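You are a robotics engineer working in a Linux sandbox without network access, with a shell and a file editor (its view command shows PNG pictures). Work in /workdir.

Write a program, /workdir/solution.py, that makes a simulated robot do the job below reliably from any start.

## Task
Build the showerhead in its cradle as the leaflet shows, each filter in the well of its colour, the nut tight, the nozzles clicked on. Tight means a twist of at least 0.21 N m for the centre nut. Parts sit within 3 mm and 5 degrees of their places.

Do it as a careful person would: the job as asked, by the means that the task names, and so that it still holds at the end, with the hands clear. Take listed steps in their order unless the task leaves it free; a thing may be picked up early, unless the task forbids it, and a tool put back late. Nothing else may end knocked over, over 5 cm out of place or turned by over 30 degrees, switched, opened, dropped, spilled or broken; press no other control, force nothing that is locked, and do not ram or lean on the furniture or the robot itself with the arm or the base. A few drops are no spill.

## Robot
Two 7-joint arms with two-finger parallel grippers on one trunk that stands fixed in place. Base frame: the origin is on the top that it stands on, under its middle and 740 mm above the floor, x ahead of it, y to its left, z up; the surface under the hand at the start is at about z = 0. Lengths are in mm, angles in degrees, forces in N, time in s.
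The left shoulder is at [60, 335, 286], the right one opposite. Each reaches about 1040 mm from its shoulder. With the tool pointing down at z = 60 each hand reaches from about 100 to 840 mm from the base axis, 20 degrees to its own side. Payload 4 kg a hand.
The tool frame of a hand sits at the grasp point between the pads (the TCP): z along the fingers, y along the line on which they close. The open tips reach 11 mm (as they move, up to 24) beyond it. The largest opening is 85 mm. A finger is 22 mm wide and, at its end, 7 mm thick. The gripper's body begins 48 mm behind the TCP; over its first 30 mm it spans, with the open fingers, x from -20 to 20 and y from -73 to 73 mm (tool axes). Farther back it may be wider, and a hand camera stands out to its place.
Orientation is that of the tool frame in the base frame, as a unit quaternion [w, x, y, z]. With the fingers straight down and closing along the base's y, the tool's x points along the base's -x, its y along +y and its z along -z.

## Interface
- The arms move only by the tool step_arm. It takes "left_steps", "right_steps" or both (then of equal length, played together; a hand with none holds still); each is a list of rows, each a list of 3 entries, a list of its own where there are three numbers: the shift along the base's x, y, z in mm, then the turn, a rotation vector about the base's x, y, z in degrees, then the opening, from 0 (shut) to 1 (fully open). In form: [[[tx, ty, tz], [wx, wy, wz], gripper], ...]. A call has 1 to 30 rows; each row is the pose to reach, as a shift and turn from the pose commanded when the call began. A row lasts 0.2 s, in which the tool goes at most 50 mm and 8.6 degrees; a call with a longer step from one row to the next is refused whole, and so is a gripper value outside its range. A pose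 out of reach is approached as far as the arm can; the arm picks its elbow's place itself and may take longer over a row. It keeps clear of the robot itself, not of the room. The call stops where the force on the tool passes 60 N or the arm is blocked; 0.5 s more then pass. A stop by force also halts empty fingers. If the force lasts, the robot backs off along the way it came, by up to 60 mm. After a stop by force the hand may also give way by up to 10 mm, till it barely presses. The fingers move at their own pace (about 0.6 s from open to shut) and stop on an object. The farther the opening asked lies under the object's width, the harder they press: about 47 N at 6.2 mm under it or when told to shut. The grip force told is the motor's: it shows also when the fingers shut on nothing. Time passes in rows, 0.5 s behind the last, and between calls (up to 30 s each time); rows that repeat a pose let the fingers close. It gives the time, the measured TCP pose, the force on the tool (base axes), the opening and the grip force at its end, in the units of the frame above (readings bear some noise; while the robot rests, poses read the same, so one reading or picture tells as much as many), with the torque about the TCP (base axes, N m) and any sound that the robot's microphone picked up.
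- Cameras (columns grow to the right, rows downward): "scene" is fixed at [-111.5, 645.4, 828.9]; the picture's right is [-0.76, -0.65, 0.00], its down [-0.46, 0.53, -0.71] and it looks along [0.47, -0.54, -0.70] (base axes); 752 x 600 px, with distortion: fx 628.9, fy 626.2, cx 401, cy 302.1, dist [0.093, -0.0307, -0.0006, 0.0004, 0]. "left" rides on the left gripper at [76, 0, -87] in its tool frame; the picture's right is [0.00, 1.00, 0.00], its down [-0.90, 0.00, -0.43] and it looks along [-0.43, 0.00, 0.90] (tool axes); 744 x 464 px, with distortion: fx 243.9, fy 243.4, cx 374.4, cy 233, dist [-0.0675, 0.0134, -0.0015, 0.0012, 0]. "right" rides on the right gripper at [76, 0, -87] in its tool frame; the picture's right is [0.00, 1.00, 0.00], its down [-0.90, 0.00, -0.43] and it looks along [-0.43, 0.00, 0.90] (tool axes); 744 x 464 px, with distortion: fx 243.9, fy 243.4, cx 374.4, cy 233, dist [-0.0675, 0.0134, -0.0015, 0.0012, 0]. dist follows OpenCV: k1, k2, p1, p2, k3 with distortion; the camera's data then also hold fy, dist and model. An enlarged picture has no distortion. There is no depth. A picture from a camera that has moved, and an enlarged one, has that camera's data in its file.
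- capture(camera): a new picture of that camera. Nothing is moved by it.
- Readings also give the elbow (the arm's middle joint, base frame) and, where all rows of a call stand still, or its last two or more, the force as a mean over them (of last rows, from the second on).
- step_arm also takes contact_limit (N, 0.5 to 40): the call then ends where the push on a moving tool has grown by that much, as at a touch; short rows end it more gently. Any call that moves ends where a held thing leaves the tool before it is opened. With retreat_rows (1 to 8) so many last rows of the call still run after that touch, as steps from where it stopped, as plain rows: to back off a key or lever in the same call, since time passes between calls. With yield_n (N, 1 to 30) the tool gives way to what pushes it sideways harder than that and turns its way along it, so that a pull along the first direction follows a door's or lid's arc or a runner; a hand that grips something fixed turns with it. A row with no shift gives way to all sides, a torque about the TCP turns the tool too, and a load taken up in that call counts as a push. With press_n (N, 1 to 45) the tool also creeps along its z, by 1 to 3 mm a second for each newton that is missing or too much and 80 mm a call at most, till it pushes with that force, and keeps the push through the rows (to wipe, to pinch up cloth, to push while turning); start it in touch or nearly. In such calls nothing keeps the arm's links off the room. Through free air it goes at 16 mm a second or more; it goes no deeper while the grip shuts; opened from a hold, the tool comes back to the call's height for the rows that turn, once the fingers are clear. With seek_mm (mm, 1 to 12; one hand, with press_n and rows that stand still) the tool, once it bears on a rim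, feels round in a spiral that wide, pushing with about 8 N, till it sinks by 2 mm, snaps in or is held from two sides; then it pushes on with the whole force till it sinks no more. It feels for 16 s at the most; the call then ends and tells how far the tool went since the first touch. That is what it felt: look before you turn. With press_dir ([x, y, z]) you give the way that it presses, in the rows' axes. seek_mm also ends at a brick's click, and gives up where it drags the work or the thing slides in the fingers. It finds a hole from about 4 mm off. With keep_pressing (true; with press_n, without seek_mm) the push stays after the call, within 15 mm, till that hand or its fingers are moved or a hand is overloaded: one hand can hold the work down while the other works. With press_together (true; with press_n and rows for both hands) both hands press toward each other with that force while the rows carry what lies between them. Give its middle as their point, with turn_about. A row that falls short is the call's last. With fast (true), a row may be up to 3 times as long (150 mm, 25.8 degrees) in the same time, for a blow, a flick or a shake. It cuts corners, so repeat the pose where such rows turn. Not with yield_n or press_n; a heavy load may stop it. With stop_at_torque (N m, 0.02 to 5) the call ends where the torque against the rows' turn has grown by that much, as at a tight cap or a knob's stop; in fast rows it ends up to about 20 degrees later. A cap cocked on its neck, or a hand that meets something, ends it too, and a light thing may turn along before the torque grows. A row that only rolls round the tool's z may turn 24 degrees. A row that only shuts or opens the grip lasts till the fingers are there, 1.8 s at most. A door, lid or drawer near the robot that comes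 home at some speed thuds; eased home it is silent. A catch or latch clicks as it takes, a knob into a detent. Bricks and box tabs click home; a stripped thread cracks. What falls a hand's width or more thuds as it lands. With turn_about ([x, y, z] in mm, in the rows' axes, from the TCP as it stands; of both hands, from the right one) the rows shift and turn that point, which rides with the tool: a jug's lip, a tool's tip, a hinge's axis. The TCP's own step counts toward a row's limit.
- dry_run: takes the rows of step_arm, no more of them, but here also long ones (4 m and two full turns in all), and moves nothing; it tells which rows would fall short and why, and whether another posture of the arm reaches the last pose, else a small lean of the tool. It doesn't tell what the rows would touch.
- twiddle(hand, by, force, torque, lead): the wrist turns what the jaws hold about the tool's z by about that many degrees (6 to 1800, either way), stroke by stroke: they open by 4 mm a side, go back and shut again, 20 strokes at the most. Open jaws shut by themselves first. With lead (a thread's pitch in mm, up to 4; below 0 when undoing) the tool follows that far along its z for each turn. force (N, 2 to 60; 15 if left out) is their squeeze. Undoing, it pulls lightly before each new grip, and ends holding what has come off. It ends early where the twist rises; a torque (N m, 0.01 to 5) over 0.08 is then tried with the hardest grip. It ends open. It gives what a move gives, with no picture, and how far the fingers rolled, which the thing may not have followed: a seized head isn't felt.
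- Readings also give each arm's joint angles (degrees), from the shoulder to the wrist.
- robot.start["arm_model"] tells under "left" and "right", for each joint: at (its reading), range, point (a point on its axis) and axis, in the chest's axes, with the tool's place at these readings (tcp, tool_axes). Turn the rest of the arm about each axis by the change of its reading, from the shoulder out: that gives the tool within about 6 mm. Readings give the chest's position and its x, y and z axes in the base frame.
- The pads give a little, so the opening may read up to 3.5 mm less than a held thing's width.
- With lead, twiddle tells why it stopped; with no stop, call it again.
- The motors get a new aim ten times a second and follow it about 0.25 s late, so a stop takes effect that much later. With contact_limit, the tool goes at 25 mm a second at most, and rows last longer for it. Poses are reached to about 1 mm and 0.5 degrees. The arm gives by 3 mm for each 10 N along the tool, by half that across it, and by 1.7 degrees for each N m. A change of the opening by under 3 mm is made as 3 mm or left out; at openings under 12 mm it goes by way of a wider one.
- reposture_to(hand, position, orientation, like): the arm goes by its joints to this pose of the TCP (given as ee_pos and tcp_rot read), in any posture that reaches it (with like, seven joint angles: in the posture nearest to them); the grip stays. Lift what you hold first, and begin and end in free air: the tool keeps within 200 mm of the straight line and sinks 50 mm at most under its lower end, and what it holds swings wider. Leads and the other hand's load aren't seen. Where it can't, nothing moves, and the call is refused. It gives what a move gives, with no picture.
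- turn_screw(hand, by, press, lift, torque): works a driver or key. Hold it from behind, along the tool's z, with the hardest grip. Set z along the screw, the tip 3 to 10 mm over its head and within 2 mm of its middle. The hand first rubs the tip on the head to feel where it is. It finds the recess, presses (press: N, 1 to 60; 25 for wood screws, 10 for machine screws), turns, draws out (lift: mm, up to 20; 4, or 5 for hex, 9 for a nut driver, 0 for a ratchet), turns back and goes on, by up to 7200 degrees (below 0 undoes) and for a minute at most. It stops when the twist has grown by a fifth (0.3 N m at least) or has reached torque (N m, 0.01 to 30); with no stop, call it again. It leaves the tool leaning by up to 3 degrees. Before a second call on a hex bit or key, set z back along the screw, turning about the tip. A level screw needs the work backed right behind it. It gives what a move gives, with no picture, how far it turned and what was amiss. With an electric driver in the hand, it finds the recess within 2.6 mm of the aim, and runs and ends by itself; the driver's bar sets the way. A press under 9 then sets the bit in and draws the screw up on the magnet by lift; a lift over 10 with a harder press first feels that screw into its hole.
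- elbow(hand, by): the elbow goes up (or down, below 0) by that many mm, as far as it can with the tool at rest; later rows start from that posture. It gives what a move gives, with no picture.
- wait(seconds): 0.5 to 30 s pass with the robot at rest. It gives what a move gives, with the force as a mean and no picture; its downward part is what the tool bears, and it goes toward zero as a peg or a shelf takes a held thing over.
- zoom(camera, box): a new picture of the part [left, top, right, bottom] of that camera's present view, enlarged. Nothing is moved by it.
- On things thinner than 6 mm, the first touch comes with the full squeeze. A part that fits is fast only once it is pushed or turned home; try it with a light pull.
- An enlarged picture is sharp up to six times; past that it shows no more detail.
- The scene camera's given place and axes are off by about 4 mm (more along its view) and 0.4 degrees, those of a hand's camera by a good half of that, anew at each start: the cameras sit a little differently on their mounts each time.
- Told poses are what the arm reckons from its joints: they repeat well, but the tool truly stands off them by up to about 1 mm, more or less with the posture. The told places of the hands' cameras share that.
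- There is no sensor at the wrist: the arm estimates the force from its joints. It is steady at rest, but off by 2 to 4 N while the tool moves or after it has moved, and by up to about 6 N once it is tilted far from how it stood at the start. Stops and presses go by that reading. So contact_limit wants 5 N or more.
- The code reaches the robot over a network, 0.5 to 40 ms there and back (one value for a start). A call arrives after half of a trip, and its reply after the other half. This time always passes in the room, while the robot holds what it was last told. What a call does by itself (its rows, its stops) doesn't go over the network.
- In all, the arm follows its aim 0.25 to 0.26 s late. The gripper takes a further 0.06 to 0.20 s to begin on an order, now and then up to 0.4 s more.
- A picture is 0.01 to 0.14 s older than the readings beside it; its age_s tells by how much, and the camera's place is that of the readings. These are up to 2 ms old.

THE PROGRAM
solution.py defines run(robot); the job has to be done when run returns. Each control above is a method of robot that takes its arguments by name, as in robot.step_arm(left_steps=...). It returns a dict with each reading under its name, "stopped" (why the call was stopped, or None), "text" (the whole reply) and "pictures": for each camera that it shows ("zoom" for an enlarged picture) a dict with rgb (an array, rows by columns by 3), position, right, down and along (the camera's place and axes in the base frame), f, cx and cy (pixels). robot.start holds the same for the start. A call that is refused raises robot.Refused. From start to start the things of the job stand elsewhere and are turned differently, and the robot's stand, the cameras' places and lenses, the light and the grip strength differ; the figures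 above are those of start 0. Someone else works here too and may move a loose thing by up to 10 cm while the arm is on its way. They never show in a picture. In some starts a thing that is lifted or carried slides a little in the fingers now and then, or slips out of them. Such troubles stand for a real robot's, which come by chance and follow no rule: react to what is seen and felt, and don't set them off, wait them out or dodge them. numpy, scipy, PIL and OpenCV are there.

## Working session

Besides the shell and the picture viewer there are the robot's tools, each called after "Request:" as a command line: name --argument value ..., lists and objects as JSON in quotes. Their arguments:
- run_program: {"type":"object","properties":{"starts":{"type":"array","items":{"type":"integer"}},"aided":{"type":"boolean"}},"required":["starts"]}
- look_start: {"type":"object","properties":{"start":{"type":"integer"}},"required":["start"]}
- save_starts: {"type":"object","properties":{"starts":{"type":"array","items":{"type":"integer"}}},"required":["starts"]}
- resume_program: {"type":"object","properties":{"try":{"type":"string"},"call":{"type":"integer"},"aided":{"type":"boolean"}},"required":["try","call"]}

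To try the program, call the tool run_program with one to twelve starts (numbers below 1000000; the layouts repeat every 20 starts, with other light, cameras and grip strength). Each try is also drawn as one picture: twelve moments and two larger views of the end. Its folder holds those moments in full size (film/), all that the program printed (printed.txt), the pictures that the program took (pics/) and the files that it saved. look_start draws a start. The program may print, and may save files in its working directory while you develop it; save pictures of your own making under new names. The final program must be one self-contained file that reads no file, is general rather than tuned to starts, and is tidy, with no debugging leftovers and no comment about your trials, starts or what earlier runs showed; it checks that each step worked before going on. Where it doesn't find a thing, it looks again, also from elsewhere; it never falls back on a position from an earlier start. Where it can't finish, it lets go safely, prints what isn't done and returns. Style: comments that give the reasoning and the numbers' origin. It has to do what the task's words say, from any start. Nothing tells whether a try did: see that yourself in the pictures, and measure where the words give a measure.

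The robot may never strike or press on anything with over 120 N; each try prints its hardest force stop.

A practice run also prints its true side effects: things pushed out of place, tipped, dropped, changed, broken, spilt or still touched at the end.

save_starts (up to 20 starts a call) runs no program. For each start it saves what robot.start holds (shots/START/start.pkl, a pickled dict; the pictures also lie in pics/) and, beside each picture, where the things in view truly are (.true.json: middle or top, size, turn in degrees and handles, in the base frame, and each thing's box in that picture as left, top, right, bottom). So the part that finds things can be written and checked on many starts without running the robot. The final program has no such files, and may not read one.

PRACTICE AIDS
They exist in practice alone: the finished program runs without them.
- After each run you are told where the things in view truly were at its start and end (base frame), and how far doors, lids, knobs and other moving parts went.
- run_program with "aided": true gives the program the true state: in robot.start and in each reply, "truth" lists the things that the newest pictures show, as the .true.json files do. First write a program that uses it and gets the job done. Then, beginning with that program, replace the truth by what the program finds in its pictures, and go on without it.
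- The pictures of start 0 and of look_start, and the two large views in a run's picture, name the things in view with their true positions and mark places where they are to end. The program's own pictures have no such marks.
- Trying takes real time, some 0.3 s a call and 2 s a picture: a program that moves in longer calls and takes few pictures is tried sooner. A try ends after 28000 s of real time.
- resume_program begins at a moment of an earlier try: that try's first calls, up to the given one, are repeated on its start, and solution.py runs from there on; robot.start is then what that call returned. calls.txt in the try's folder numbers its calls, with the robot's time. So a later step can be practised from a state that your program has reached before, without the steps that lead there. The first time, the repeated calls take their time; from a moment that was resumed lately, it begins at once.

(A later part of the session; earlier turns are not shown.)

```bash
cd /workdir; cat dev/src/7_handling.py
```

```text
# ----------------------------------------------------------------- searching, taking and carrying

LOOK_BACK = 45.0  # how far the hand stands off a part for a close look: the tips then clear the tallest part


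@dataclass
class Option:
    """A way to do something: the hand travels to the first pose and must then reach the others."""
    cost: float
    arm: Arm
    poses: list
    opening: float
    lean: float = 0.0


class Handler:
    """Finds loose parts, takes them, carries them and sets them down."""

    def __init__(self, robot):
        self.robot = robot
        self.arms = [Arm(robot, side) for side in ("left", "right")]
        self.arm = self.arms[0]  # the one at work; the other one rests
        self.room = Room([arm.shoulder for arm in self.arms])
        self.mishaps = []  # options that were cut short with the hand empty
        self.lost_at = None  # where a part was when it was last missed

    # Getting about

    def route(self, arm, poses, opening):
        """Rows to the first pose: up, across and down, as low as is clear, so that a part that slips falls little."""
        load = (arm.part.kind.shape, arm.grip) if arm.part else ()
        obstacles, start, goal = self.room.obstacles(arm.part), arm.aim, poses[0]

        def raised(tool, height):
            return tool.shifted(UP * max(0, height - tool.at[2]))

        def gap(*tools):
            return min(clearance(obstacles, tool, opening, *load) for tool in tools)

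        def is_clear(tool):
            """12 mm clear, unless the end that it is over is itself tighter, or a tall thing stands that near an end."""
            ends = [end for end in (start, goal) if norm((tool.at - end.at)[:2]) < (15 if short else 0.5)]
            return gap(tool) >= min(12, aloft - 1.5, *(gap(end) - 1.5 for end in ends))

        short = bool(norm((goal.at - start.at)[:2]) < 15 and gap(start) > 3)
        aloft = gap(*(raised(end, 200) for end in (start, goal)))
        # Whatever hangs lowest passes over the tallest loose part (35 mm), wherever that may have been moved.
        hangs = [end.at[2] - (end @ arm.grip).to_world(load[0].points)[:, 2].min() for end in (start, goal) if load]
        levels = np.arange(max([24, *hangs]) + 46, 345, 30)
        heights = [(0, 0)] * short + [(levels[0], level) for level in levels[1:4] if load and start.at[2] < levels[0]]
        heights = sorted(heights + [(level, level) for level in levels], key=sum)
        refusals = 0
        for detour, (leaving, arriving) in itertools.product((0, 120), heights):
            first, last = raised(start, leaving), raised(goal, arriving)
            across = Pose((first.at + last.at) / 2, first.axes)
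            across = [across.shifted(detour * unit((across.at - arm.shoulder) * [1, 1, 0]))] if detour else []
            rows = arm.path([first, *across, last, goal])
            if all(map(is_clear, arm.path([first, *across, last, goal], 20))):
                if arm.reaches(rows + poses[1:]):
                    return rows
                refusals += 1
                if refusals > 8:
                    break
        return None

    def travel(self, arm, goal):
        rows = self.route(arm, [goal], arm.opening)
        if rows is None:
            raise Setback(f"no clear way for the {arm.side} hand")
        arm.journey(rows)

    def take_turn(self, arm):
        """Sends the other arm to its rest."""
        for other in self.arms:
            if other is not arm and not other.is_at(other.rest, 20, 10):
                self.travel(other, other.rest)
        self.arm = arm

    @contextlib.contextmanager
    def noting_mishaps(self, option):
        """After a setback, another way of doing the same thing is preferred."""
        try:
            yield
        except Setback:
            self.mishaps += [option] * (option.arm.part is None)
            raise

    def begin_best(self, options, what):
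        """Travels to the first pose of the cheapest option that the arm can carry out."""
        for option, mishap in itertools.product(options, self.mishaps):
            apart = option.poses[-1].inverse() @ mishap.poses[-1]
            option.cost += 25 * (option.arm is mishap.arm and norm(apart.at) < 30 and norm(turn_vector(apart.axes)) < 35)
        for _ in range(min(len(options), 20)):
            option = min(options, key=lambda each: each.cost)
            self.take_turn(option.arm)
            rows = self.route(option.arm, option.poses, option.opening)
            if rows is not None:
                option.arm.opening = option.opening
                with self.noting_mishaps(option):
                    option.arm.journey(rows)
                return option
            for other in options:  # its likes will probably fail too
                other.cost += 8 * (other.arm is option.arm and other.lean == option.lean)
            option.cost = np.inf
        raise Setback(f"no hand can get to {what}")

    # Searching

    def survey(self):
        """Looks over the table from where the hands start and from in front of the trunk, where nothing can stand."""
        for arm in self.arms:
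            self.look_over(arm)
        for arm in sorted(self.arms, key=lambda each: abs(each.aim.at[1])):
            arm.move(Pose([*arm.aim.at[:2], 335], arm.aim.axes), arm.rest)
        for arm in self.arms:
            arm.move(Pose(arm.rest.at * [1, 0.35, 1], arm.rest.axes))
            self.look_over(arm)
            arm.move(arm.rest)
            self.look_over(arm)
        self.search(lambda: self.room.body and not self.room.lacking())

    def look_over(self, arm, thorough=False):
        """One wide picture: forgets parts that are gone, names the blobs that are new, and notes the free ground."""
        if not arm.calibrated and arm.opening == FULL_OPENING:
            arm.calibrate()
        room, view = self.room, Overview(arm.look())
        for part in list(room.parts):
            bare = view.sees_table(part.middle + grid(span(4, 4), span(4, 4), [0])).all()
            if bare and not part.seated and self.look_closely(arm, part) is None:  # chrome can pass for table
                room.forget(part)
        for radius, height in ((50, 20), (12, 12)):
            for spot in sorted(view.blobs(radius, height), key=lambda each: bool(room.in_cradle(each))):
                shapes = {kind.shape for kind in room.lacking()} | (set() if room.body else {BODY})
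                shapes = [shape for shape in shapes if (shape.radius > 20) == (radius > 20)]
                around = view.sees_table(np.array([spot + polar(2 * radius + 12, angle) for angle in range(0, 360, 15)]))
                # Table all round tells a part from its drawing on the leaflet.
                likely = thorough if room.in_cradle(spot) else around.mean() > (0.1 if thorough else 0.25)
                if shapes and likely and not self.accounts_for(view.shot, spot):
                    self.identify(arm, spot, shapes, thorough)
        room.carve(view)

    def accounts_for(self, shot, spot):
        """Whether the line of sight to a spot passes through a part that is known already."""
        sight = unit(spot - shot.camera.at)
        return any(norm(np.cross(part.middle - spot, sight)) < part.kind.shape.radius + 3
                   for part in self.room.parts if not (part.seated and part.kind.ledge))

    def identify(self, arm, spot, shapes, thorough):
        """Enlarges a spot and notes what lies there: standing, or if need be lying, or at any tilt."""
        room = self.room
        shot, others = arm.zoom(spot, max(shape.radius for shape in shapes) + 25), room.solids(spot)
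        raised = room.in_cradle(spot, 10)  # it may then lie anywhere from the cradle's floor to the spigots' tops
        trials = [((0, 180), [0]), ((90,), [0])] if not room.in_cradle(spot) else []
        if thorough:
            trials.append((range(0, 181, 18), np.arange(0, 73, 18) if raised else [0]))
        for tilts, floors in trials:
            fits = {shape: recognise(shot, shape, {kind.colour for kind in KINDS if kind.shape is shape} - {None},
                                     spot, (0,) if shape is BODY else tilts, floors, others)
                    for shape in shapes if shape.radius < 20 or 0 in tilts}
            for shape, fit in sorted(fits.items(), key=lambda entry: -entry[1].quality):
                # Few edges can meet the picture's by chance; of a large shape's many, some are always too faint.
                if fit.quality < (0.7 if shape.radius < 20 else 0.55):
                    continue
                if shape is BODY:
                    room.body = self.along_handle(arm, fit.pose)
                    return True
                colour = part_colour(shot, shape, fit.pose, others)
                for kind in KINDS:
                    part = Part(kind, shape.turned_over(fit.pose) if kind.two_ended and fit.pose.tilt > 90 else fit.pose)
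                    if kind.shape is shape and kind.colour in (None, colour) and room.has_space_for(part):
                        room.add(part)
                        return True
        return False

    def along_handle(self, arm, bowl):
        """The wells give the bowl's turn to a quarter; the cradle's long walls tell which quarter."""
        walls = grid(np.arange(75, 200, 5), [-68, -56, -13, 13, 56, 68], [CRADLE_TOP])
        shot, poses = arm.look(), [bowl @ Pose(axes=turn(z=angle)) for angle in range(0, 360, 90)]
        scores = [edge_scores(shot, pose.to_world(walls), np.tile(pose.axes[:, 0], (len(walls), 1)), np.zeros((1, 3)), 1.5)[0]
                  * shot.shows(pose.to_world(walls)).mean() for pose in poses]
        best, second = np.sort(scores)[::-1][:2]
        return poses[int(np.argmax(scores))] if best > max(0.35, 1.8 * second) else None

    def view_options(self, spot, height):
        """Poses from which a hand's camera looks down on a spot."""
        options, obstacles = [], self.room.obstacles()
        for arm, heading in itertools.product(self.arms, range(0, 360, 45)):
            tool = Pose([*(spot - polar(40, heading))[:2], height], tool_axes(heading))
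            if arm.in_range(tool) and self.room.is_free(tool.at) and clearance(obstacles, tool, FULL_OPENING) > 15:
                options.append(Option(self.effort(arm, tool), arm, [tool], FULL_OPENING))
        return options

    def search(self, found):
        """Looks from ever more places, nearest to where a part was lost first, until found() holds."""
        centre = self.lost_at if self.lost_at is not None else np.array([300.0, 0, 0])
        stations = sorted(grid([150, 370, 590], span(500, 250), [0]), key=lambda spot: norm(spot - centre))
        stations = [(centre, 190), (centre + [-60, 40, 0], 250)] + [(spot, 280) for spot in stations]
        for spot, height in stations:
            if found():
                return
            try:
                arm = self.begin_best(self.view_options(spot, height), "a place to look from").arm
            except Setback:
                continue
            self.look_over(arm)
            shapes = list({kind.shape for kind in self.room.lacking()})
            if not found() and self.lost_at is not None and shapes and norm((spot - centre)[:2]) < 100:
                self.identify(arm, self.lost_at, shapes, True)
            if not found():
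                self.look_over(arm, True)

    def lose(self, part, why):
        self.lost_at = part.middle
        self.room.forget(part)
        return Setback(f"the {part.kind.name} {why}")

    # Taking

    def effort(self, arm, tool):
        """A cost for changing hands, turning the hand, a last joint near its end, and crowding the other arm."""
        twist = abs(arm.twist(tool))
        across = -np.sign(arm.shoulder[1]) * tool.at[1] - 0.6 * tool.at[0]
        return (3 * (arm is not self.arm) + (abs(arm.twist(tool) - arm.twist(arm.aim)) + twist) / 90
                + max(0, twist - 140) / 4 + max(0, across) / 25)

    def grasp_options(self, part):
        """Grasps across the part's wall. Along its axis is best; a slanting one means setting it down once more."""
        kind, pose, obstacles = part.kind, part.pose, self.room.obstacles(part)
        leans = (0, 15, -15, 25, -25, 35, -35, 45, -45)
        if pose.tilt > (90 if kind.two_ended else 125):
            pose = kind.shape.turned_over(pose)
            # Taken at 45 degrees one way and set down at 45 the other, a part makes a quarter turn.
            leans = leans if kind.two_ended else (45, -45)
        frame = turn(z=bearing(pose.axes[:, 2])) @ turn(y=pose.tilt) if pose.tilt > 3 else np.eye(3)
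        options = []
        for lean, heading in itertools.product(leans, range(0, 360, 15)):
            if lean and options and min(option.cost for option in options) < 8 and abs(lean) < 35:
                continue
            axes = frame @ tool_axes(heading, lean)
            # A slanting pad's rounded corner dips by 9.5 mm times the sine.
            tips = pose.to_world(UP * max(kind.tips, kind.ledge + 1.5 + 9.5 * abs(np.sin(np.radians(lean)))))
            poses = [Pose(tips - (24 + back) * axes[:, 2], axes) for back in (LOOK_BACK, 0)]
            arms = [arm for arm in self.arms if all(map(arm.in_range, poses))]
            for play in (18, 7) if arms and axes[2, 2] < -0.5 else ():
                gap = min(clearance(obstacles, tool, kind.width + play) for tool in poses)
                cost = (20 + 0.3 * abs(lean)) * (lean != 0) + 3 * max(0, 10 - gap) + 30 * (gap < 0.5) + (18 - play) / 2
                if gap > -6:
                    options += [Option(cost + self.effort(arm, poses[1]), arm, poses, kind.width + play, lean) for arm in arms]
                if gap > 10:
                    break
        return options

    def find(self, kind):
        """The loose parts of that kind, the one to take first at the front."""
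        self.search(lambda: self.room.loose(kind) and kind not in self.room.lacking())
        if not self.room.loose(kind):
            raise Stuck(f"the {kind.name} is nowhere to be seen")
        # One that has fallen into the cradle is in the way, so it comes first.
        return sorted(self.room.loose(kind), key=lambda part: (
            part.setbacks // 6, not self.room.in_cradle(part.middle), norm(part.middle - self.arm.aim.at)))

    def look_closely(self, arm, part):
        """A loose part's exact pose, or None if it is not about where it was last seen."""
        kind, shape = part.kind, part.kind.shape
        shot, others = arm.zoom(part.middle, shape.radius + 16), self.room.solids(part.middle, part)
        standing = self.room.stands(part)
        shifts = grid(span(7, 1), span(7, 1), [0] if standing else span(4, 2))
        guesses = [part.pose] if kind.two_ended or kind.ledge else [part.pose, shape.turned_over(part.pose)]
        fit = best_of(fit_shape(shot, shape, [guess], shifts, LEVEL if standing else ANYHOW, others)
                      for guess in guesses)
        if fit.quality > 0.5 and kind.colour in (None, part_colour(shot, shape, fit.pose, others)):
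            return fit.pose
        return None

    def take(self, part):
        """Picks up a loose part; self.arm then holds it."""
        kind, standing = part.kind, self.room.stands(part)
        part.setbacks += 1
        try:
            option = self.begin_best(self.grasp_options(part), "it")
        except Setback as setback:  # perhaps it was misjudged from afar
            raise self.lose(part, f"was not reached ({setback})") from setback
        arm = option.arm
        pose = self.look_closely(arm, part)
        if pose is None:
            raise self.lose(part, "is no longer where it was")
        shift = pose.to_world(kind.shape.middle) - part.middle
        swing = shortest_turn(part.pose.axes[:, 2], pose.axes[:, 2])
        part.pose = pose
        if norm(turn_vector(swing)) > 12:
            raise Setback(f"the {kind.name} lies otherwise than it seemed")
        grasp = option.poses[1].shifted(shift)
        grasp = grasp.shifted(-UP * pose.at[2]) if standing else grasp.turned(swing, part.middle)
        with self.noting_mishaps(option):
            arm.move(grasp @ Pose(-UP * 28), step=15)
            if arm.touch(grasp, 10, 5) and not arm.is_at(grasp, 2.5, 3):
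                raise Setback(f"a finger met something beside the {kind.name}")
            if not arm.close_on(kind):
                arm.set_opening(option.opening)
                raise self.lose(part, "was not between the fingers")
        arm.part, arm.grip = part, grasp.inverse() @ part.pose
        arm.move(arm.aim.shifted(-grasp.axes[:, 2] * 12), step=6)

    def measure_grip(self):
        """Finds how the part sits between the fingers now. It can only slide and swing in the pads' plane."""
        arm = self.arm
        part, shape = arm.part, arm.part.kind.shape
        part.pose = arm.measured() @ arm.grip
        if arm.holds():
            shot, fits = arm.zoom(part.middle, shape.radius + 14), []
            for reach, swings in ((3, [0]), (12, span(40, 5))):
                for flattened in (1, 0.975, 0.95, 0.925) if part.kind.soft else (1,):
                    held = shot.tool @ Pose(axes=np.diag([1, flattened, 1])) @ arm.grip
                    guesses = [held.turned(turn(*swing * shot.tool.axes[:, 1]), part.middle) for swing in swings]
                    fits.append(fit_shape(shot, shape, guesses, grid(span(reach, 1), [0], span(reach - 3, 1.5)),
                                          [9, 0.3, 3, 0.3, 5, 30], axes=shot.tool.axes))
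                if best_of(fits).quality > 0.62:
                    break
            if best_of(fits).quality > 0.4:
                part.pose = Pose(best_of(fits).pose.at, Rotation.from_matrix(best_of(fits).pose.axes).as_matrix())
                arm.grip = shot.tool.inverse() @ part.pose
                return
            raise Setback(f"the {part.kind.name} sits oddly in the fingers")
        arm.part = None
        raise self.lose(part, "has slipped out of the fingers")

    # Setting down

    def free_spots(self, radius):
        """Spots on the table with room round them for a part and the fingers, where a hand can come straight down."""
        room = self.room
        corners = room.body.to_world(grid(*zip(CRADLE_LOW, CRADLE_HIGH), [0]))
        table = cv2.convexHull(np.float32([*room.on_table, *corners])[:, :2].copy())
        low, tall = (cKDTree(points[:, :2]) for points in (room.obstacles(self.arm.part), np.r_[room.robot, room.tall]))
        spots = [spot for spot in room.cells[::4, ::4].reshape(-1, 3)
                 if room.is_free(spot) and cv2.pointPolygonTest(table, (spot[0], spot[1]), True) > 10
                 and 260 < min(norm((spot - arm.shoulder)[:2]) for arm in self.arms) < 600]
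        # The open fingers need 55 mm round them, the gripper's body 110.
        spots.sort(key=lambda spot: norm(spot - self.arm.aim.at) + 10 * max(
            0, max(radius + 25, 55) - low.query(spot[:2])[0], 110 - tall.query(spot[:2])[0]))
        chosen = []
        for spot in spots:
            if all(norm(spot - other) > 50 for other in chosen):
                chosen.append(spot)
        return chosen[:4]

    def set_down(self):
        """Stands the held part on the table, or lays it on its side if the hand cannot lean far enough for that."""
        arm = self.arm
        part, shape, obstacles = arm.part, arm.part.kind.shape, self.room.obstacles(arm.part)

        def resting(spot, heading):
            axis = arm.grip.axes[:, 2]
            lean = wrap(np.degrees(np.arctan2(-axis[0], -axis[2])), 180 if part.kind.two_ended else 360)
            while abs(lean) > 52:
                lean -= 90 * np.sign(lean)
            held = Pose(axes=tool_axes(heading, lean)) @ arm.grip
            return Pose(spot - [*held.to_world(shape.middle)[:2], held.to_world(shape.points)[:, 2].min()], tool_axes(heading, lean))

        options = []
        for (rank, spot), heading in itertools.product(enumerate(self.free_spots(shape.radius)), range(0, 360, 20)):
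            poses = [resting(spot + UP * height, heading) for height in (12, 0)]
            gap = clearance(obstacles, poses[1], part.kind.width + 14, shape, arm.grip)
            if gap > 3 and all(map(arm.in_range, poses)):
                options.append(Option(rank + max(0, 12 - gap) + self.effort(arm, poses[1]), arm, poses, arm.opening))
        goal = self.begin_best(options, "a free spot on the table").poses[1]
        spot = (goal @ arm.grip).to_world(shape.middle) * [1, 1, 0]
        with contextlib.suppress(Setback):  # a part that cannot be made out is set down by feel
            self.measure_grip()
        if arm.part:
            arm.touch(resting(spot - 6 * UP, heading_of(goal)) if not part.kind.soft else resting(spot, heading_of(goal)), 7)
            part.pose = arm.measured() @ arm.grip
            part.pose = part.pose.shifted(-UP * part.pose.to_world(shape.points)[:, 2].min())
            self.let_go(14)

    def let_go(self, play):
        """Opens by that much and backs off for a look."""
        arm = self.arm
        arm.set_opening(arm.part.kind.width + play)
        arm.part = None
        arm.move(arm.aim @ Pose(-UP * LOOK_BACK), step=12)
```

```bash
cd /workdir; cat dev/src/5_arm.py dev/src/2_shapes.py
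```

```text
# -------------------------------------------------------------------------------------- arms

FULL_OPENING = 85.0
TOOL_DOWN = np.diag([1.0, -1.0, -1.0])
# A hand camera's right, down and along in the tool frame: it looks 25.5 degrees in toward the fingers.
CAMERA_AXES = turn(y=-25.48) @ turn(z=90)
SIDEWAYS_GIVE = 0.15  # mm for each newton across the tool (the robot's data)
WRIST_LENGTH = 310.0  # from the TCP back to the wrist's middle (arm model)
# Shoulder to wrist: links of 421 and 314 mm with the elbow bent by 2 to 145 degrees, less a margin.
WRIST_RANGE = (252.0, 722.0)


def tool_axes(heading, lean=0.0):
    """Fingers down, the camera toward the heading; with a lean the hand tips toward its camera."""
    return turn(z=heading) @ turn(y=lean) @ TOOL_DOWN


def heading_of(tool):
    return bearing(tool.axes[:, 1]) + 90


class Arm:
    """One arm with its gripper and camera, moved by absolute poses."""

    def __init__(self, robot, side):
        self.robot, self.side, self.reply = robot, side, robot.start
        chest = Pose(robot.start["chest position"], np.transpose(robot.start["chest axes"]))
        model = robot.start["arm_model"][side]
        self.shoulder = chest.to_world(model["point"][1])
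        # The arms are mirror images: their last joints count opposite ways round.
        self.sense = np.sign(np.subtract(model["point"][6], model["tcp"]) @ model["axis"][6])
        self.aim = self.measured()  # the pose last commanded, which the rows of a call count from
        self.opening = FULL_OPENING
        self.mount = Pose(self.aim.to_local(robot.start["pictures"][side]["position"]), CAMERA_AXES)
        self.correction = Pose()  # from the camera's told pose to its true one
        self.calibrated = False
        self.part, self.grip = None, None  # what it holds, and that part's pose in the tool frame
        # High up in front of its own shoulder, the hand is out of the other's way and far from any wall.
        self.rest = Pose(self.shoulder * [1, 1.15, 0] + [195, 0, 330], tool_axes(0))

    def read(self, name):
        return self.reply[f"{self.side}_{name}"]

    def measured(self):
        w, x, y, z = self.read("tcp_rot")
        return Pose(self.read("ee_pos"), Rotation.from_quat([x, y, z, w]).as_matrix())

    # Pictures

    def shot(self, picture):
        tool = told_camera(picture) @ self.mount.inverse()
        return Shot(picture, self.correction, tool, self.read("width"))

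    def look(self):
        return self.shot(self.robot.capture(camera=self.side)["pictures"][self.side])

    def zoom(self, point, radius):
        """An enlarged picture of the ball of that radius round the point."""
        view = self.shot(self.robot.start["pictures"][self.side])
        view.camera = self.measured() @ self.mount @ self.correction
        pixels = view.project(point + radius * unit(grid(*[(-1, 0, 1)] * 3)))
        half = np.minimum(max(1 / 6, *(np.ptp(pixels, axis=0) / view.size)), 1) * view.size / 2  # sharp to 6 times
        middle = np.clip((pixels.min(0) + pixels.max(0)) / 2, half, view.size - half)
        box = [int(round(value)) for value in (*(middle - half), *(middle + half))]
        return self.shot(self.robot.zoom(camera=self.side, box=box)["pictures"]["zoom"])

    def calibrate(self):
        """Finds how the camera truly sits, from where it sees the open pads."""
        shot = self.shot(self.robot.zoom(camera=self.side, box=self._pad_box())["pictures"]["zoom"])
        fit = fit_pads(shot)
        self.calibrated = fit.quality > 0.6
        if self.calibrated:
            self.correction = shot.camera.inverse() @ shot.tool @ fit.pose.inverse() @ shot.camera

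    def _pad_box(self):
        view = self.shot(self.robot.start["pictures"][self.side])
        pixels = view.project(view.tool.to_world(pad_edges(FULL_OPENING)[0]))
        corners = np.clip([pixels.min(0) - 30, pixels.max(0) + 30], 0, view.size)
        return [int(value) for value in corners.ravel()]

    # Paths

    def twist(self, tool):
        """The hand's heading against the way the arm points; the last joint is in its middle at 0."""
        return wrap(heading_of(tool) - bearing(tool.to_world(-UP * WRIST_LENGTH) - self.shoulder))

    def in_range(self, tool):
        return WRIST_RANGE[0] < norm(tool.to_world(-UP * WRIST_LENGTH) - self.shoulder) < WRIST_RANGE[1]

    def path(self, goals, step=40.0):
        """Poses one row apart through the goals; the hand turns the way that keeps its last joint in range."""
        poses, here = [], self.aim
        last_joint = self.sense * self.read("joint angles")[6]
        twist = last_joint + wrap(self.twist(here) - last_joint)
        for goal in goals:
            if goal is not goals[-1] and norm(goal.at - here.at) < 0.1 and np.allclose(goal.axes, here.axes):
                continue
            swing = wrap(heading_of(goal) - heading_of(here))
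            new_twist = twist + swing + wrap(self.twist(goal) - twist - swing)
            if abs(new_twist) > 185 and abs(new_twist) > abs(twist) - 5 and (abs(swing) > 5 or abs(new_twist) > 215):
                swing, new_twist = (angle - 360 * np.sign(new_twist) for angle in (swing, new_twist))
            rest = turn_vector((turn(z=swing) @ here.axes).T @ goal.axes)
            # Downward at 80 mm/s at most, a blow stays under 120 N although the stop at 60 N comes 0.25 s late.
            count = int(max(norm(goal.at - here.at) / step, (here.at - goal.at)[2] / 16, np.hypot(swing, norm(rest)) / 7.5)) + 1
            for share in np.arange(1, count + 1) / count:
                poses.append(Pose(here.at + share * (goal.at - here.at),
                                  turn(z=share * swing) @ here.axes @ turn(*(share * rest))))
            here, twist = goal, new_twist
        return poses

    def rows(self, poses):
        rows, last = [], np.zeros(3)
        for pose in poses:
            vector = turn_vector(pose.axes @ self.aim.axes.T)
            last = min((vector + 360 * k * unit(vector) for k in (-1, 0, 1)), key=lambda v: norm(v - last))
            rows.append([(pose.at - self.aim.at).tolist(), last.tolist(), self.opening / FULL_OPENING])
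        return rows

    def reaches(self, poses):
        thinned = poses[::-(len(poses) // 30 + 1)][::-1]
        try:
            return "fall short" not in self.robot.dry_run(**{f"{self.side}_steps": self.rows(thinned)})["text"]
        except self.robot.Refused:
            return False

    # Motion

    def play(self, poses, pushing=False, **options):
        """One call of step_arm. Returns why it was stopped, if it was."""
        self.reply = self.robot.step_arm(**{f"{self.side}_steps": self.rows(poses)}, **options)
        self.aim = poses[-1]
        # A stop or a row out of reach leaves the command where the hand is; a mere push on the hand does not.
        if self.reply["stopped"] or not (pushing or self.is_at(self.aim, 3, 1.5) or norm(self.read("wrist_force")) > 9):
            self.aim = self.measured()
        return self.reply["stopped"]

    def is_at(self, pose, distance, angle):
        now = self.measured()
        return norm(now.at - pose.at) < distance and norm(turn_vector(now.axes @ pose.axes.T)) < angle

    def follow(self, poses):
        """Moves through free air; anything that stops the hand or keeps it short is a setback."""
        for piece in np.array_split(poses, (len(poses) + 21) // 22):  # 22 rows turn by less than half a turn
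            stopped = self.play(piece)
            if stopped or not self.is_at(piece[-1], 8, 4):
                raise Setback(stopped or f"the {self.side} arm fell short")
            # Readings scatter round the commanded pose, so leaning toward them takes out any drift.
            now = self.measured()
            drift = turn(*(0.25 * turn_vector(now.axes @ self.aim.axes.T)))
            self.aim = Pose(self.aim.at + 0.25 * (now.at - self.aim.at), drift @ self.aim.axes)

    def journey(self, poses):
        """Follows a long path. The elbow swings out as the hand leans, where a wall may be, so it is raised again."""
        for piece in np.array_split(poses, 1 + len(poses) // 6 * any(pose.tilt < 170 for pose in poses)):
            sideways = unit(np.cross(self.aim.to_world(-UP * WRIST_LENGTH) - self.shoulder, UP))
            if abs((self.read("elbow") - self.shoulder) @ sideways) > 110:
                with contextlib.suppress(self.robot.Refused):
                    self.reply = self.robot.elbow(hand=self.side, by=200)
            self.follow(piece)

    def move(self, *goals, step=40.0):
        self.follow(self.path(goals, step))

    def touch(self, goal, force, step=3.0):
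        """Moves toward the goal until the push has grown by the force. Tells whether it has."""
        start, way = self.aim.at, unit(goal.at - self.aim.at)
        stopped = self.play(self.path([goal], max(step, norm(goal.at - start) / 28)), contact_limit=force)
        if stopped and "row's line" in self.reply["text"]:  # the command stays on the line, as far as the hand got
            self.aim = Pose(start + way * ((self.aim.at - start) @ way), goal.axes)
        return bool(stopped)

    def press(self, goal, force):
        """Pushes straight down until the hand is at the goal or the push is that hard. Tells whether a snap was heard.

        The arm gives sideways too, by up to a third of what it gives along the push, and that would
        cock a part. So it goes in short steps and steers back onto the goal's line after each.
        """
        unloaded, last = np.array(self.read("wrist_force")), self.measured()
        for _ in range(40):
            now, push = self.measured(), self.read("wrist_force") - unloaded
            if push[2] > force or now.at[2] < goal.at[2]:
                break
            step = 2.5 + 0.7 * (last.at[2] - now.at[2]) * (5 < push[2] < 25)  # longer while the part slides along
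            aside = 0.8 * (goal.at - now.at + SIDEWAYS_GIVE * push) * [1, 1, 0]
            if self.play([self.aim.shifted(aside - UP * step)] * 3, pushing=True) or self.reply.get("heard"):
                break
            last = now
        heard = self.reply.get("heard")
        self.play([Pose(self.measured().at, goal.axes)] * 2)
        return heard

    def twist_on(self, torque):
        """Turns what is between the fingers by a few degrees, up to that torque, and lets go. Returns the torque it bore.

        The reading wanders by 0.2 N m as the joints move, but hardly as the fingers open: that drop is the measure.
        """
        def felt(pose):
            self.play([pose] * 3, pushing=True)
            return self.read("torque")[2]

        opening = self.opening
        self.set_opening(0)
        unloaded = loaded = felt(self.aim)
        for _ in range(10):
            if loaded - unloaded < torque:
                loaded = felt(self.aim @ Pose(axes=turn(z=0.7)))
        self.set_opening(opening)
        return loaded - felt(self.aim)

    def set_opening(self, opening):
        self.opening = float(opening)
        self.play([self.aim, self.aim])

    def close_on(self, kind):
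        """Grips a part of that kind. Tells whether it is between the fingers."""
        if not kind.soft:
            self.set_opening(0)
            return abs(self.read("width") - kind.width) < 3.5
        # The rubber goes oval from about 1.5 N on, and an opening is only good to a millimetre, so it is felt for.
        for opening in kind.width - np.arange(0.6, 4, 0.4):
            if self.opening < opening + 4:  # the gripper makes no change under 3 mm
                self.set_opening(opening + 5)
            self.set_opening(opening)
            if self.read("grasp_force") > 0.85:
                return True
        return False

    def holds(self):
        """Whether the fingers are still stopped by the part."""
        if self.part is None:
            return False
        return self.read("grasp_force") > 0.35 if self.part.kind.soft else self.read("width") > 10
# ------------------------------------------------------------------------------------ shapes

class Shape:
    """Turned solids with round dark marks on them. The origin is in the middle of the underside.

    solids: (profile, centre) pairs; a profile is a closed outline of (radius, height) corners.
    marks: (centre, radius) pairs. period: the turn about z after which the shape looks the same.
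    """
    CELL = 0.1  # grain of the cross-sections that lines of sight are tested against

    def __init__(self, solids, marks=(), period=None):
        self.solids = [(np.array(profile, float), np.array(centre, float)) for profile, centre in solids]
        self.marks = np.array([centre for centre, _ in marks]).reshape(-1, 3)
        self.period = period
        self.radius, self.height = self.solids[0][0].max(0)
        self.middle = UP * self.height / 2
        rings = [(centre + UP * z, r, False) for profile, centre in self.solids for r, z in profile if r > 0]
        rings += [(centre, radius, True) for centre, radius in marks]
        points, tangents, on_mark = [], [], []
        for centre, radius, is_mark in rings:
            angles = np.linspace(0, 2 * np.pi, int(np.clip(5 * radius, 8, 150)), endpoint=False)
            outward = np.stack([np.cos(angles), np.sin(angles), 0 * angles], 1)
            points.append(centre + radius * outward)
            tangents.append(np.cross(UP, outward))
            on_mark.append(np.full(len(angles), is_mark))
        self.points, self.tangents, self.on_mark = map(np.concatenate, (points, tangents, on_mark))
        self.sections = [self._section(profile) for profile, _ in self.solids]

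    def _section(self, profile):
        """The filled profile, pared by 0.2 mm so that no edge is hidden by its own faces."""
        corners = np.round(profile / self.CELL).astype(np.int32) + [0, 4]
        filled = np.zeros(corners.max(0)[::-1] + 5, np.uint8)
        cv2.fillPoly(filled, [corners], 1)
        return cv2.erode(filled, np.ones((5, 5), np.uint8)).astype(bool)

    def turned_over(self, pose):
        return pose @ Pose(UP * self.height, turn(x=180))

    def distances(self, points):
        """How far points in its own frame lie outside the shape; below zero inside."""
        flat = np.stack([norm(points[:, :2]), points[:, 2]], 1)
        away = np.maximum(flat[:, 0] - self.radius, abs(flat[:, 1] - self.height / 2) - self.height / 2)
        profile = np.float32(self.solids[0][0])
        outline = np.concatenate([profile, profile[::-1] * np.float32([-1, 1])]) if profile[0, 0] == 0 else profile
        away[away < 0] = [-cv2.pointPolygonTest(outline, tuple(point), True) for point in flat[away < 0]]
        return away

    def hides(self, points, eye):
        """Which of the points the shape hides from the eye (all in the shape's own frame)."""
        ways = unit(eye - points)
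        bound = np.hypot(self.radius, self.height / 2)
        first = np.maximum(((self.middle - points) * ways).sum(1) - bound, 0)
        steps = first[:, None] + np.r_[0.5, 1.0, np.arange(1.6, 2 * bound, 1.2)]
        probes = (points[:, None] + steps[..., None] * ways[:, None]).astype(np.float32)
        hidden = np.zeros(len(points), bool)
        for (_, centre), section in zip(self.solids, self.sections):
            r = np.hypot(probes[..., 0] - centre[0], probes[..., 1] - centre[1]) / self.CELL + 0.5
            z = (probes[..., 2] - centre[2]) / self.CELL + 4.5
            rows, columns = section.shape
            hidden |= section[z.clip(0, rows - 1).astype(int), r.clip(0, columns - 1).astype(int)].any(1)
        return hidden

    def edges(self, eye, with_marks):
        """Points and tangents of the edges seen from the eye, with the outlines of the outer wall."""
        keep = ~self.on_mark | with_marks
        points, tangents = [self.points[keep]], [self.tangents[keep]]
        profile, away = self.solids[0][0], norm(eye[:2])
        wall = profile[profile[:, 0] == self.radius, 1]
        if away > 1.5 * self.radius:
            heights = np.arange(wall.min() + 1, wall.max(), 1.5)[:, None] * UP
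            for side in (-1, 1):
                angle = bearing(eye) + side * np.degrees(np.arccos(self.radius / away))
                points.append(polar(self.radius, angle) + heights)
                tangents.append(np.tile(UP, (len(heights), 1)))
        points, tangents = np.concatenate(points), np.concatenate(tangents)
        seen = ~self.hides(points, eye)
        return points[seen], tangents[seen]


def circle_of_marks(count, radius, z, size):
    return [(polar(radius, 360 * i / count, z), size) for i in range(count)]


# The kit's dimensions, measured in close pictures of each part.
AXIS = (0, 0, 0)
FILTER = Shape([([(0, 0), (9, 0), (10.8, 0), (12, 1.2), (12, 22.8), (10.8, 24), (9, 24), (0, 24)], AXIS)],
               circle_of_marks(8, 5.5, 24, 1.0) + circle_of_marks(8, 5.5, 0, 1.0), period=45)
SEAL = Shape([([(6.5, 1), (7.5, 0), (10.4, 0), (11, 0.6), (11, 23.4), (10.4, 24), (7.5, 24), (6.5, 23)], AXIS)])
NOZZLE = Shape([([(0, 8), (4.7, 8), (4.7, 0.7), (5.5, 0), (9.5, 0), (10, 0.5), (10, 7.5), (10, 13), (8, 15),
                  (0, 15)], AXIS)], circle_of_marks(6, 5, 15, 0.9) + [(UP * 15, 0.9)], period=60)
NUT = Shape([([(0, 13), (4.2, 13), (4.2, 1), (5.2, 0), (13.5, 0), (14, 0.5), (14, 13.5), (11.5, 16), (0, 16)], AXIS)])
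DIFFUSER = Shape([([(6.5, 0), (47, 0), (47, 3), (12, 3), (12, 15), (11, 16), (7.5, 16), (6.5, 15)], AXIS)])
SPIGOT_CIRCLE, PLATE_FACE = 36.0, 24.0
SPIGOTS = [polar(SPIGOT_CIRCLE, 60 * i, PLATE_FACE) for i in range(6)]
PLATE = Shape([([(6.5, 20), (52, 20), (52, 0), (55, 0), (55, 22), (53, 24), (13, 24), (13, 34), (12, 35), (7.5, 35),
                 (6.5, 34)], AXIS)] + [([(0, 0), (4.5, -1), (4.5, 6), (3.5, 7), (0, 7)], at) for at in SPIGOTS],
              circle_of_marks(6, SPIGOT_CIRCLE, 31, 2.3) + circle_of_marks(36, 50, 24, 0.8)
              + circle_of_marks(12, 20, 24, 0.8), period=60)
# The body's frame has x along the handle; its heights count from the table that the cradle stands on.
WELL_CIRCLE, BOWL_FLOOR, BOWL_RIM, POST_TOP = 32.0, 18.0, 38.0, 83.0
WELLS = [polar(WELL_CIRCLE, 45 + 90 * i, BOWL_FLOOR) for i in range(4)]
BODY = Shape([([(0, 12), (50, 12), (55, 24), (55, 38), (51.2, 38), (50, 36.8), (50, 18), (6, 18), (6, 71), (5, 72),
                (4, 72), (4, 82), (3, 83), (0, 83)], AXIS)]
             + [([(12.6, -1), (15.5, -1), (15.5, 8.6), (13.7, 8.6), (12.6, 7.7)], at) for at in WELLS], period=90)


@dataclass(eq=False)
class Kind:
    """A kind of part, and how it is held."""
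    name: str
    shape: Shape
    width: float  # where the fingers take it
    tips: float  # how far over its underside the finger tips end, so that they stay clear of its seat
    colour: str = None  # where that tells it from others
    ledge: float = 0.0  # the height of the disc round a hub
    soft: bool = False  # a hard grip flattens it
    count: int = 1
    two_ended: bool = False  # it is the same either way up


POST_SEAL = Kind("post seal", SEAL, 22, 12, "blue", soft=True, two_ended=True)
FILTERS = [Kind(f"{name} filter", FILTER, 24, 13, colour, two_ended=True) for name, colour
           in (("cotton", "white"), ("carbon", "black"), ("citrus", "orange"), ("mineral", "green"))]
DIFFUSER_DISC = Kind("diffuser disc", DIFFUSER, 24, 5.5, ledge=3)
SPRAY_PLATE = Kind("spray plate", PLATE, 26, 26, ledge=PLATE_FACE)
CENTRE_NUT = Kind("centre nut", NUT, 28, 3)
NOZZLES = Kind("nozzle", NOZZLE, 20, 3, "teal", count=6)
KINDS = [POST_SEAL, *FILTERS, DIFFUSER_DISC, SPRAY_PLATE, CENTRE_NUT, NOZZLES]


@dataclass(eq=False)
class Part:
    kind: Kind
    pose: Pose
    seated: bool = False
    setbacks: int = 0

    @property
    def middle(self):
        return self.pose.to_world(self.kind.shape.middle)
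```

```bash
cd /workdir; cat dev/src/6_room.py dev/spy.py dev/resume.py
```

```text
# ----------------------------------------------------------------------------- what is where

def block(low, high, step):
    """Points that fill a box."""
    return grid(*[np.linspace(a, b, int(np.ceil((b - a) / step)) + 1) for a, b in zip(low, high)])


def column(foot, radius, low, high):
    """Points on the wall of an upright cylinder."""
    return np.array([foot + polar(radius, angle, z) for angle in range(0, 360, 10) for z in range(low, high + 1, 15)])


def hand_boxes(opening):
    """The hand as rounded boxes in the tool frame: their middles, half sizes and radii. The pads come first."""
    half, tip = opening / 2, tip_reach(opening)
    one_side = [((-11, half, tip - 20), (11, half + 7, 24)), ((-11, half, tip - 40), (11, half + 14, tip - 20)),
                ((-20, 0, tip - 55), (20, min(half + 35, 73), tip - 40)), ((-20, 0, -95), (20, 73, tip - 55))]
    boxes = [(np.array(corners) * [1, side, 1], 0) for corners in one_side for side in (1, -1)]
    boxes += [(((0, 0, -330), (0, 0, -105)), 47),  # palm and wrist
              (((-68, -28, -115), (0, 28, -75)), 0),  # the gripper's cable box
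              (((0, -45, -175), (102, 45, -75)), 0)]  # camera
    corners = np.array([corners for corners, _ in boxes], float)
    return corners.mean(1), np.ptp(corners, axis=1) / 2, np.array([radius for _, radius in boxes])


# The cradle in the body's frame: a tray with 12 mm walls, and the handle between its pegs.
CRADLE_LOW, CRADLE_HIGH, CRADLE_FLOOR, CRADLE_TOP = np.array([-68.0, -68.0]), np.array([218.0, 68.0]), 12.0, 27.0
CRADLE = block((*CRADLE_LOW, CRADLE_TOP), (*CRADLE_HIGH, CRADLE_TOP), 4)
CRADLE = CRADLE[((CRADLE[:, :2] < CRADLE_LOW + 12.5) | (CRADLE[:, :2] > CRADLE_HIGH - 12.5)).any(1)]
CRADLE = np.concatenate([CRADLE, CRADLE - 15 * UP, block((55, -13, 26), (204, 13, 38), 5),
                         block((145, -23, 36), (155, 23, 36), 4)])


class Room:
    """The parts found so far, the body in its cradle, and the ground that the hands may be over."""
    CELL = 5.0

    def __init__(self, shoulders):
        self.parts, self.body = [], None
        self.cells = block((-250, -900, 0), (1000, 900, 0), self.CELL).reshape(251, 361, 3)
        feet = [shoulder * [1, 1, 0] for shoulder in shoulders]
        # The robot's own ground is known: two arm bases, wider at the shoulders, and the mast between them.
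        self.free = np.hypot(self.cells[..., 0] - feet[0][0], (abs(self.cells[..., 1]) - abs(feet[0][1])).clip(0)) < 200
        self.robot = np.concatenate([column(foot, 49, 0, 700) for foot in feet] + [column(foot, 72, 220, 340) for foot in feet]
                                    + [column(np.zeros(3), 52, 0, 90), block((-110, -28, 85), (77, 28, 107), 8)])
        self.blocked, self.tall = ~self.free, np.zeros((0, 3))
        self.on_table = list(feet)  # all between these spots is table, for it has no bays

    def in_cradle(self, points, margin=0.0):
        if self.body is None:
            return np.zeros(np.shape(points)[:-1], bool)
        local = self.body.to_local(points)[..., :2]
        return ((local > CRADLE_LOW - margin) & (local < CRADLE_HIGH + margin)).all(-1)

    def stands(self, part):
        """Whether the part stands upright on the table."""
        return part.pose.tilt < 3 and part.pose.at[2] < 2.5

    def is_free(self, point):
        index = np.round((point - self.cells[0, 0])[:2] / self.CELL).astype(int)
        return (index >= 0).all() and (index < self.blocked.shape).all() and not self.blocked[tuple(index)]

    def loose(self, kind):
        return [part for part in self.parts if part.kind is kind and not part.seated]

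    def lacking(self):
        return [kind for kind in KINDS if sum(part.kind is kind for part in self.parts) < kind.count]

    def add(self, part):
        """Notes a part; one more than the kit holds means that an earlier one has been moved."""
        if part.kind not in self.lacking():
            if not self.loose(part.kind):
                return
            self.parts.remove(min(self.loose(part.kind), key=lambda old: norm(old.middle - part.middle)))
        self.parts.append(part)
        self.on_table.append(part.middle)
        self.free |= norm((self.cells - part.middle)[..., :2]) < part.kind.shape.radius + 10

    def has_space_for(self, part):
        """A fit that cuts into the table, the cradle's floor or another thing is a false one."""
        shape = part.kind.shape
        floor = CRADLE_FLOOR if self.in_cradle(part.middle, -12) else 0
        return (part.pose.to_world(shape.points)[:, 2].min() > floor - 4
                and shape.distances(part.pose.to_local(self.obstacles(tall=False))).min() > -4)

    def forget(self, part):
        if part in self.parts:
            self.parts.remove(part)

    def carve(self, view):
        """Ground where no picture has shown bare table may hold something tall: the leaflet, a box, a wall."""
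        self.free |= view.sees_table(self.cells) | view.sees_table(self.cells + 25 * UP) | self.in_cradle(self.cells, 15)
        square = np.ones((3, 3), np.uint8)
        _, labels, stats, _ = cv2.connectedComponentsWithStats(cv2.morphologyEx(np.uint8(~self.free), cv2.MORPH_OPEN, square))
        self.blocked = (labels > 0) & (stats[labels, cv2.CC_STAT_AREA] * self.CELL ** 2 > 3000)  # larger than a small part
        outline = self.cells[self.blocked & (cv2.erode(np.uint8(self.blocked), square) == 0)]
        self.tall = np.concatenate([outline[level % 2::2] + UP * (5 + 20 * level) for level in range(24)])

    def solids(self, near, without=None):
        """The (shape, pose) pairs that may hide something near that point."""
        pairs = [(part.kind.shape, part.pose) for part in self.parts if part is not without]
        pairs += [(BODY, self.body)] if self.body else []
        return [(shape, pose) for shape, pose in pairs if norm((pose.at - near)[:2]) < shape.radius + 70]

    def obstacles(self, without=None, tall=True):
        points = [self.robot, self.tall] if tall else [self.robot]
        points += [part.pose.to_world(part.kind.shape.points[::2]) for part in self.parts if part is not without]
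        if self.body:
            points += [self.body.to_world(BODY.points), self.body.to_world(CRADLE)]
        return np.concatenate(points)


def clearance(obstacles, tool, opening, shape=None, grip=None):
    """How far the hand, with a shape held at that grip, stays from the obstacle points and the table; 20 at most."""
    middles, halves, radii = hand_boxes(opening)
    centres, extents = tool.to_world(middles), halves @ abs(tool.axes.T) + radii[:, None]
    gap = min(20.0, (centres - extents)[2:, 2].min())  # the pads are meant to come close to the table
    low, high = (centres - extents).min(0) - [40, 40, 50], (centres + extents).max(0) + 40
    local = tool.to_local(obstacles[((obstacles > low) & (obstacles < high)).all(1)])
    beyond = abs(local[:, None] - middles) - halves
    gap = (norm(beyond.clip(0)) + beyond.max(-1).clip(None, 0) - radii).min(initial=gap)
    if shape:
        gap = shape.distances(grip.to_local(local)).min(initial=gap)
    return gap


# ======== development logging (not part of the final program)
import pickle, time, sys, builtins
LOG=open('log.txt','w'); STATE={'t':0,'n':0,'k':0}
def log(*a): builtins.print('%d %.0fs'%(STATE['n'],STATE['t']),*a,file=LOG,flush=True)
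MAXSET=7; MAXT=1300; np.set_printoptions(suppress=True)
def print(*a): builtins.print(*a); log('PRINT',*a); STATE['k']+=1
CALLS=open('trace.txt','w')
class Proxy:
    def __init__(s,r): s._r=r; s.start=r.start; s.Refused=r.Refused
    def __getattr__(s,name):
        f=getattr(s._r,name)
        def call(**kw):
            if STATE['k']>MAXSET or STATE['t']>MAXT: builtins.print('DEV ABORT'); sys.exit(0)
            r=f(**kw); STATE['n']+=1; STATE['t']=r.get('t') or STATE['t']
            h=kw.get('hand') or ('left' if 'left_steps' in kw else 'right' if 'right_steps' in kw else None)
            a={k:(v if not k.endswith('steps') else (len(v),np.round(v[-1][0],1).tolist(),np.round(v[-1][1],1).tolist(),round(v[-1][2]*85,1))) for k,v in kw.items()}
            extra=[l for l in r['text'].split('\n') if not l.startswith(('left_','right_','chest','t:','stops so')) and 'joints allow' not in l] if name not in('zoom','capture') else ''
            builtins.print(STATE['n'],name,a,'->',*([r.get('t')]+[r.get(h+'_'+k) for k in('ee_pos','wrist_force','width','grasp_force','joint angles')] if h and 't' in r else []),extra,file=CALLS,flush=True)
            if name=='step_arm': STATE['peak']=STATE.get('f'); STATE['f']=r.get(h+'_wrist_force')
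            if name=='elbow': log('  elbow',h,r.get(h+'_elbow'),r.get(h+'_joint angles'))
            if r.get('heard'): log('HEARD',r['heard'])
            if name=='twiddle': log('twiddle',r['stopped'],r.get('fingers rolled'),r.get(h+'_ee_pos'),r.get(h+'_torque'))
            if 'contact_limit' in kw: log('touch',kw['contact_limit'],(r['stopped'] or '')[:60],r.get(h+'_ee_pos'),r.get(h+'_width'))
            return r
        return call
def _save(shot):
    if not hasattr(shot,'name'):
        shot.name='s%04d'%STATE['n']
        d={k:(v if not isinstance(v,Pose) else (v.at,v.axes)) for k,v in shot.__dict__.items() if k not in('tones','_blurred','rgb')}
        d['jpg']=cv2.imencode('.jpg',shot.rgb,[cv2.IMWRITE_JPEG_QUALITY,97,cv2.IMWRITE_JPEG_SAMPLING_FACTOR,cv2.IMWRITE_JPEG_SAMPLING_FACTOR_444])[1]
        pickle.dump(('shot',d),SHOTS); SHOTS.flush()
    return shot.name
SHOTS=open('shots.pkl','wb')
NAMES={id(v):k for k,v in list(globals().items()) if isinstance(v,Shape)}
def _plain(x):
    if isinstance(x,Pose): return {'P':(x.at,x.axes)}
    if isinstance(x,Shape): return {'S':NAMES[id(x)]}
    return [_plain(y) for y in x] if isinstance(x,(list,tuple)) else x
def _logged(fn):
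    def g(shot,shape,*a,**k):
        t0=time.process_time(); f=fn(shot,shape,*a,**k); fr=sys._getframe(1)
        while fr.f_code.co_name in('<genexpr>','<dictcomp>','<listcomp>','best_of'): fr=fr.f_back
        who=fr.f_code.co_name
        if who!='recognise':
            n=_save(shot); pickle.dump(('fit',n,who,NAMES[id(shape)],f.pose.at,f.pose.axes,f.quality),SHOTS); pickle.dump(('args',n,fn.__name__,_plain((shape,)+a),_plain(list(k.items()))),SHOTS); SHOTS.flush()
            x=''
            if who=='measure_grip': gp=shot.tool.inverse()@f.pose; x='grip %s swing %.1f'%(gp.at.round(1),np.degrees(np.arctan2(gp.axes[0,2],-gp.axes[2,2])))
            log(' fit',n,who,NAMES[id(shape)],f.pose.at.round(1),'tilt %.1f yaw %.1f q %.2f'%(f.pose.tilt,f.pose.yaw,f.quality),x,'(%.1fs)'%(time.process_time()-t0))
        return f
    return g
fit_shape=_logged(fit_shape); recognise=_logged(recognise)
_cn=colour_name
def colour_name(shot,points):
    c=_cn(shot,points); r,g,b=np.median(sample(shot.tones,shot.project(points)),0); log('  colour',c,'r-g %.2f b-g %.2f g %.0f'%(r-g,b-g,np.exp(g)-25),sys._getframe(2).f_code.co_name); return c
def _traced(cls,name):
    fn=getattr(cls,name)
    def g(self,*a,**k):
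        t0=time.process_time()
        if name not in('begin_best','calibrate'): log(name,*[getattr(x,'name',None) or getattr(x,'side',None) or getattr(getattr(x,'kind',None),'name','') for x in a])
        try: r=fn(self,*a,**k)
        except Setback as e: log('  setback in',name,e); raise
        if name=='begin_best': log('  chose',a[1],r.arm.side,'cost %.1f lean %d head %.0f open %.0f'%(r.cost,r.lean,heading_of(r.poses[-1]),r.opening),r.poses[-1].at.round(0),'failed',sum(o.cost==np.inf for o in a[0]),'(%.1fs)'%(time.process_time()-t0))
        if name=='calibrate': log('calibrated',self.calibrated,self.correction.at.round(2).tolist(),turn_vector(self.correction.axes).round(2).tolist())
        if name=='survey':
            im=np.uint8(np.dstack([self.room.free*255,~self.room.blocked*255,self.room.free*255])); cv2.imwrite('map.png',im[::-1,::-1])
            log('FOUND',[(p.kind.name,p.pose.at.round(0).tolist()) for p in self.room.parts],self.room.body and (self.room.body.at.round(1),round(self.room.body.yaw,1)))
        if name in('fill','survey','read_wells'): _snapshot(self)
        return r
    setattr(cls,name,g)
def _snapshot(b):
    P=lambda p:p and (p.at,p.axes); r=b.room
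    pickle.dump(dict(parts=[(KINDS.index(p.kind),P(p.pose),p.seated) for p in r.parts],body=P(r.body),free=np.packbits(r.free),blocked=np.packbits(r.blocked),tall=r.tall.astype(np.float16),on_table=r.on_table,corr=[P(a.correction) for a in b.arms],arm=b.arms.index(b.arm)),open('state%d.pkl'%STATE['n'],'wb'))
for _n in('survey','look_over','begin_best','take','set_down','search'): _traced(Handler,_n)
for _n in('fill','insert','recover','push_home','screw_home','read_wells'): _traced(Builder,_n)
_traced(Arm,'calibrate')
_press=Arm.press
def _p(self,goal,force):
    n=STATE['n']; r=_press(self,goal,force); log('  press',STATE['n']-n,'calls; off goal',(self.measured().at-goal.at).round(1),'peak',STATE.get('peak')); return r
Arm.press=_p
_tw=Arm.twist_on
def _t(self,q):
    n=STATE['n']; r=_tw(self,q); log('  twist_on',STATE['n']-n,'calls',round(r,2)); return r
Arm.twist_on=_t
_run=run
def run(robot):
    pickle.dump(robot.start,open('start.pkl','wb'))
    _run(Proxy(robot))

def restore(robot,run,state):
    d='/workdir/runs/%s/'%run
    s=pickle.load(open(d+'state%d.pkl'%state,'rb'))
    robot=Proxy(robot); robot.start=pickle.load(open(d+'start.pkl','rb'))
    b=Builder(robot); r=b.room; rep=robot.wait(seconds=0.5)
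    r.parts=[Part(KINDS[k],Pose(*p),seated) for k,p,seated in s['parts']]; r.body=Pose(*s['body'])
    U=lambda a:np.unpackbits(a)[:r.free.size].reshape(r.free.shape).astype(bool)
    r.free,r.blocked,r.tall,r.on_table=U(s['free']),U(s['blocked']),s['tall'].astype(float),s['on_table']
    for a,c in zip(b.arms,s['corr']):
        a.reply=rep; a.aim=a.measured(); a.correction=Pose(*c); a.calibrated=True; a.opening=min(85.0,a.read('width'))
    b.arm=b.arms[s['arm']]
    return b
def true_of(reply,name):
    return [t for t in reply.get('truth',[]) if name in t['name']]
```

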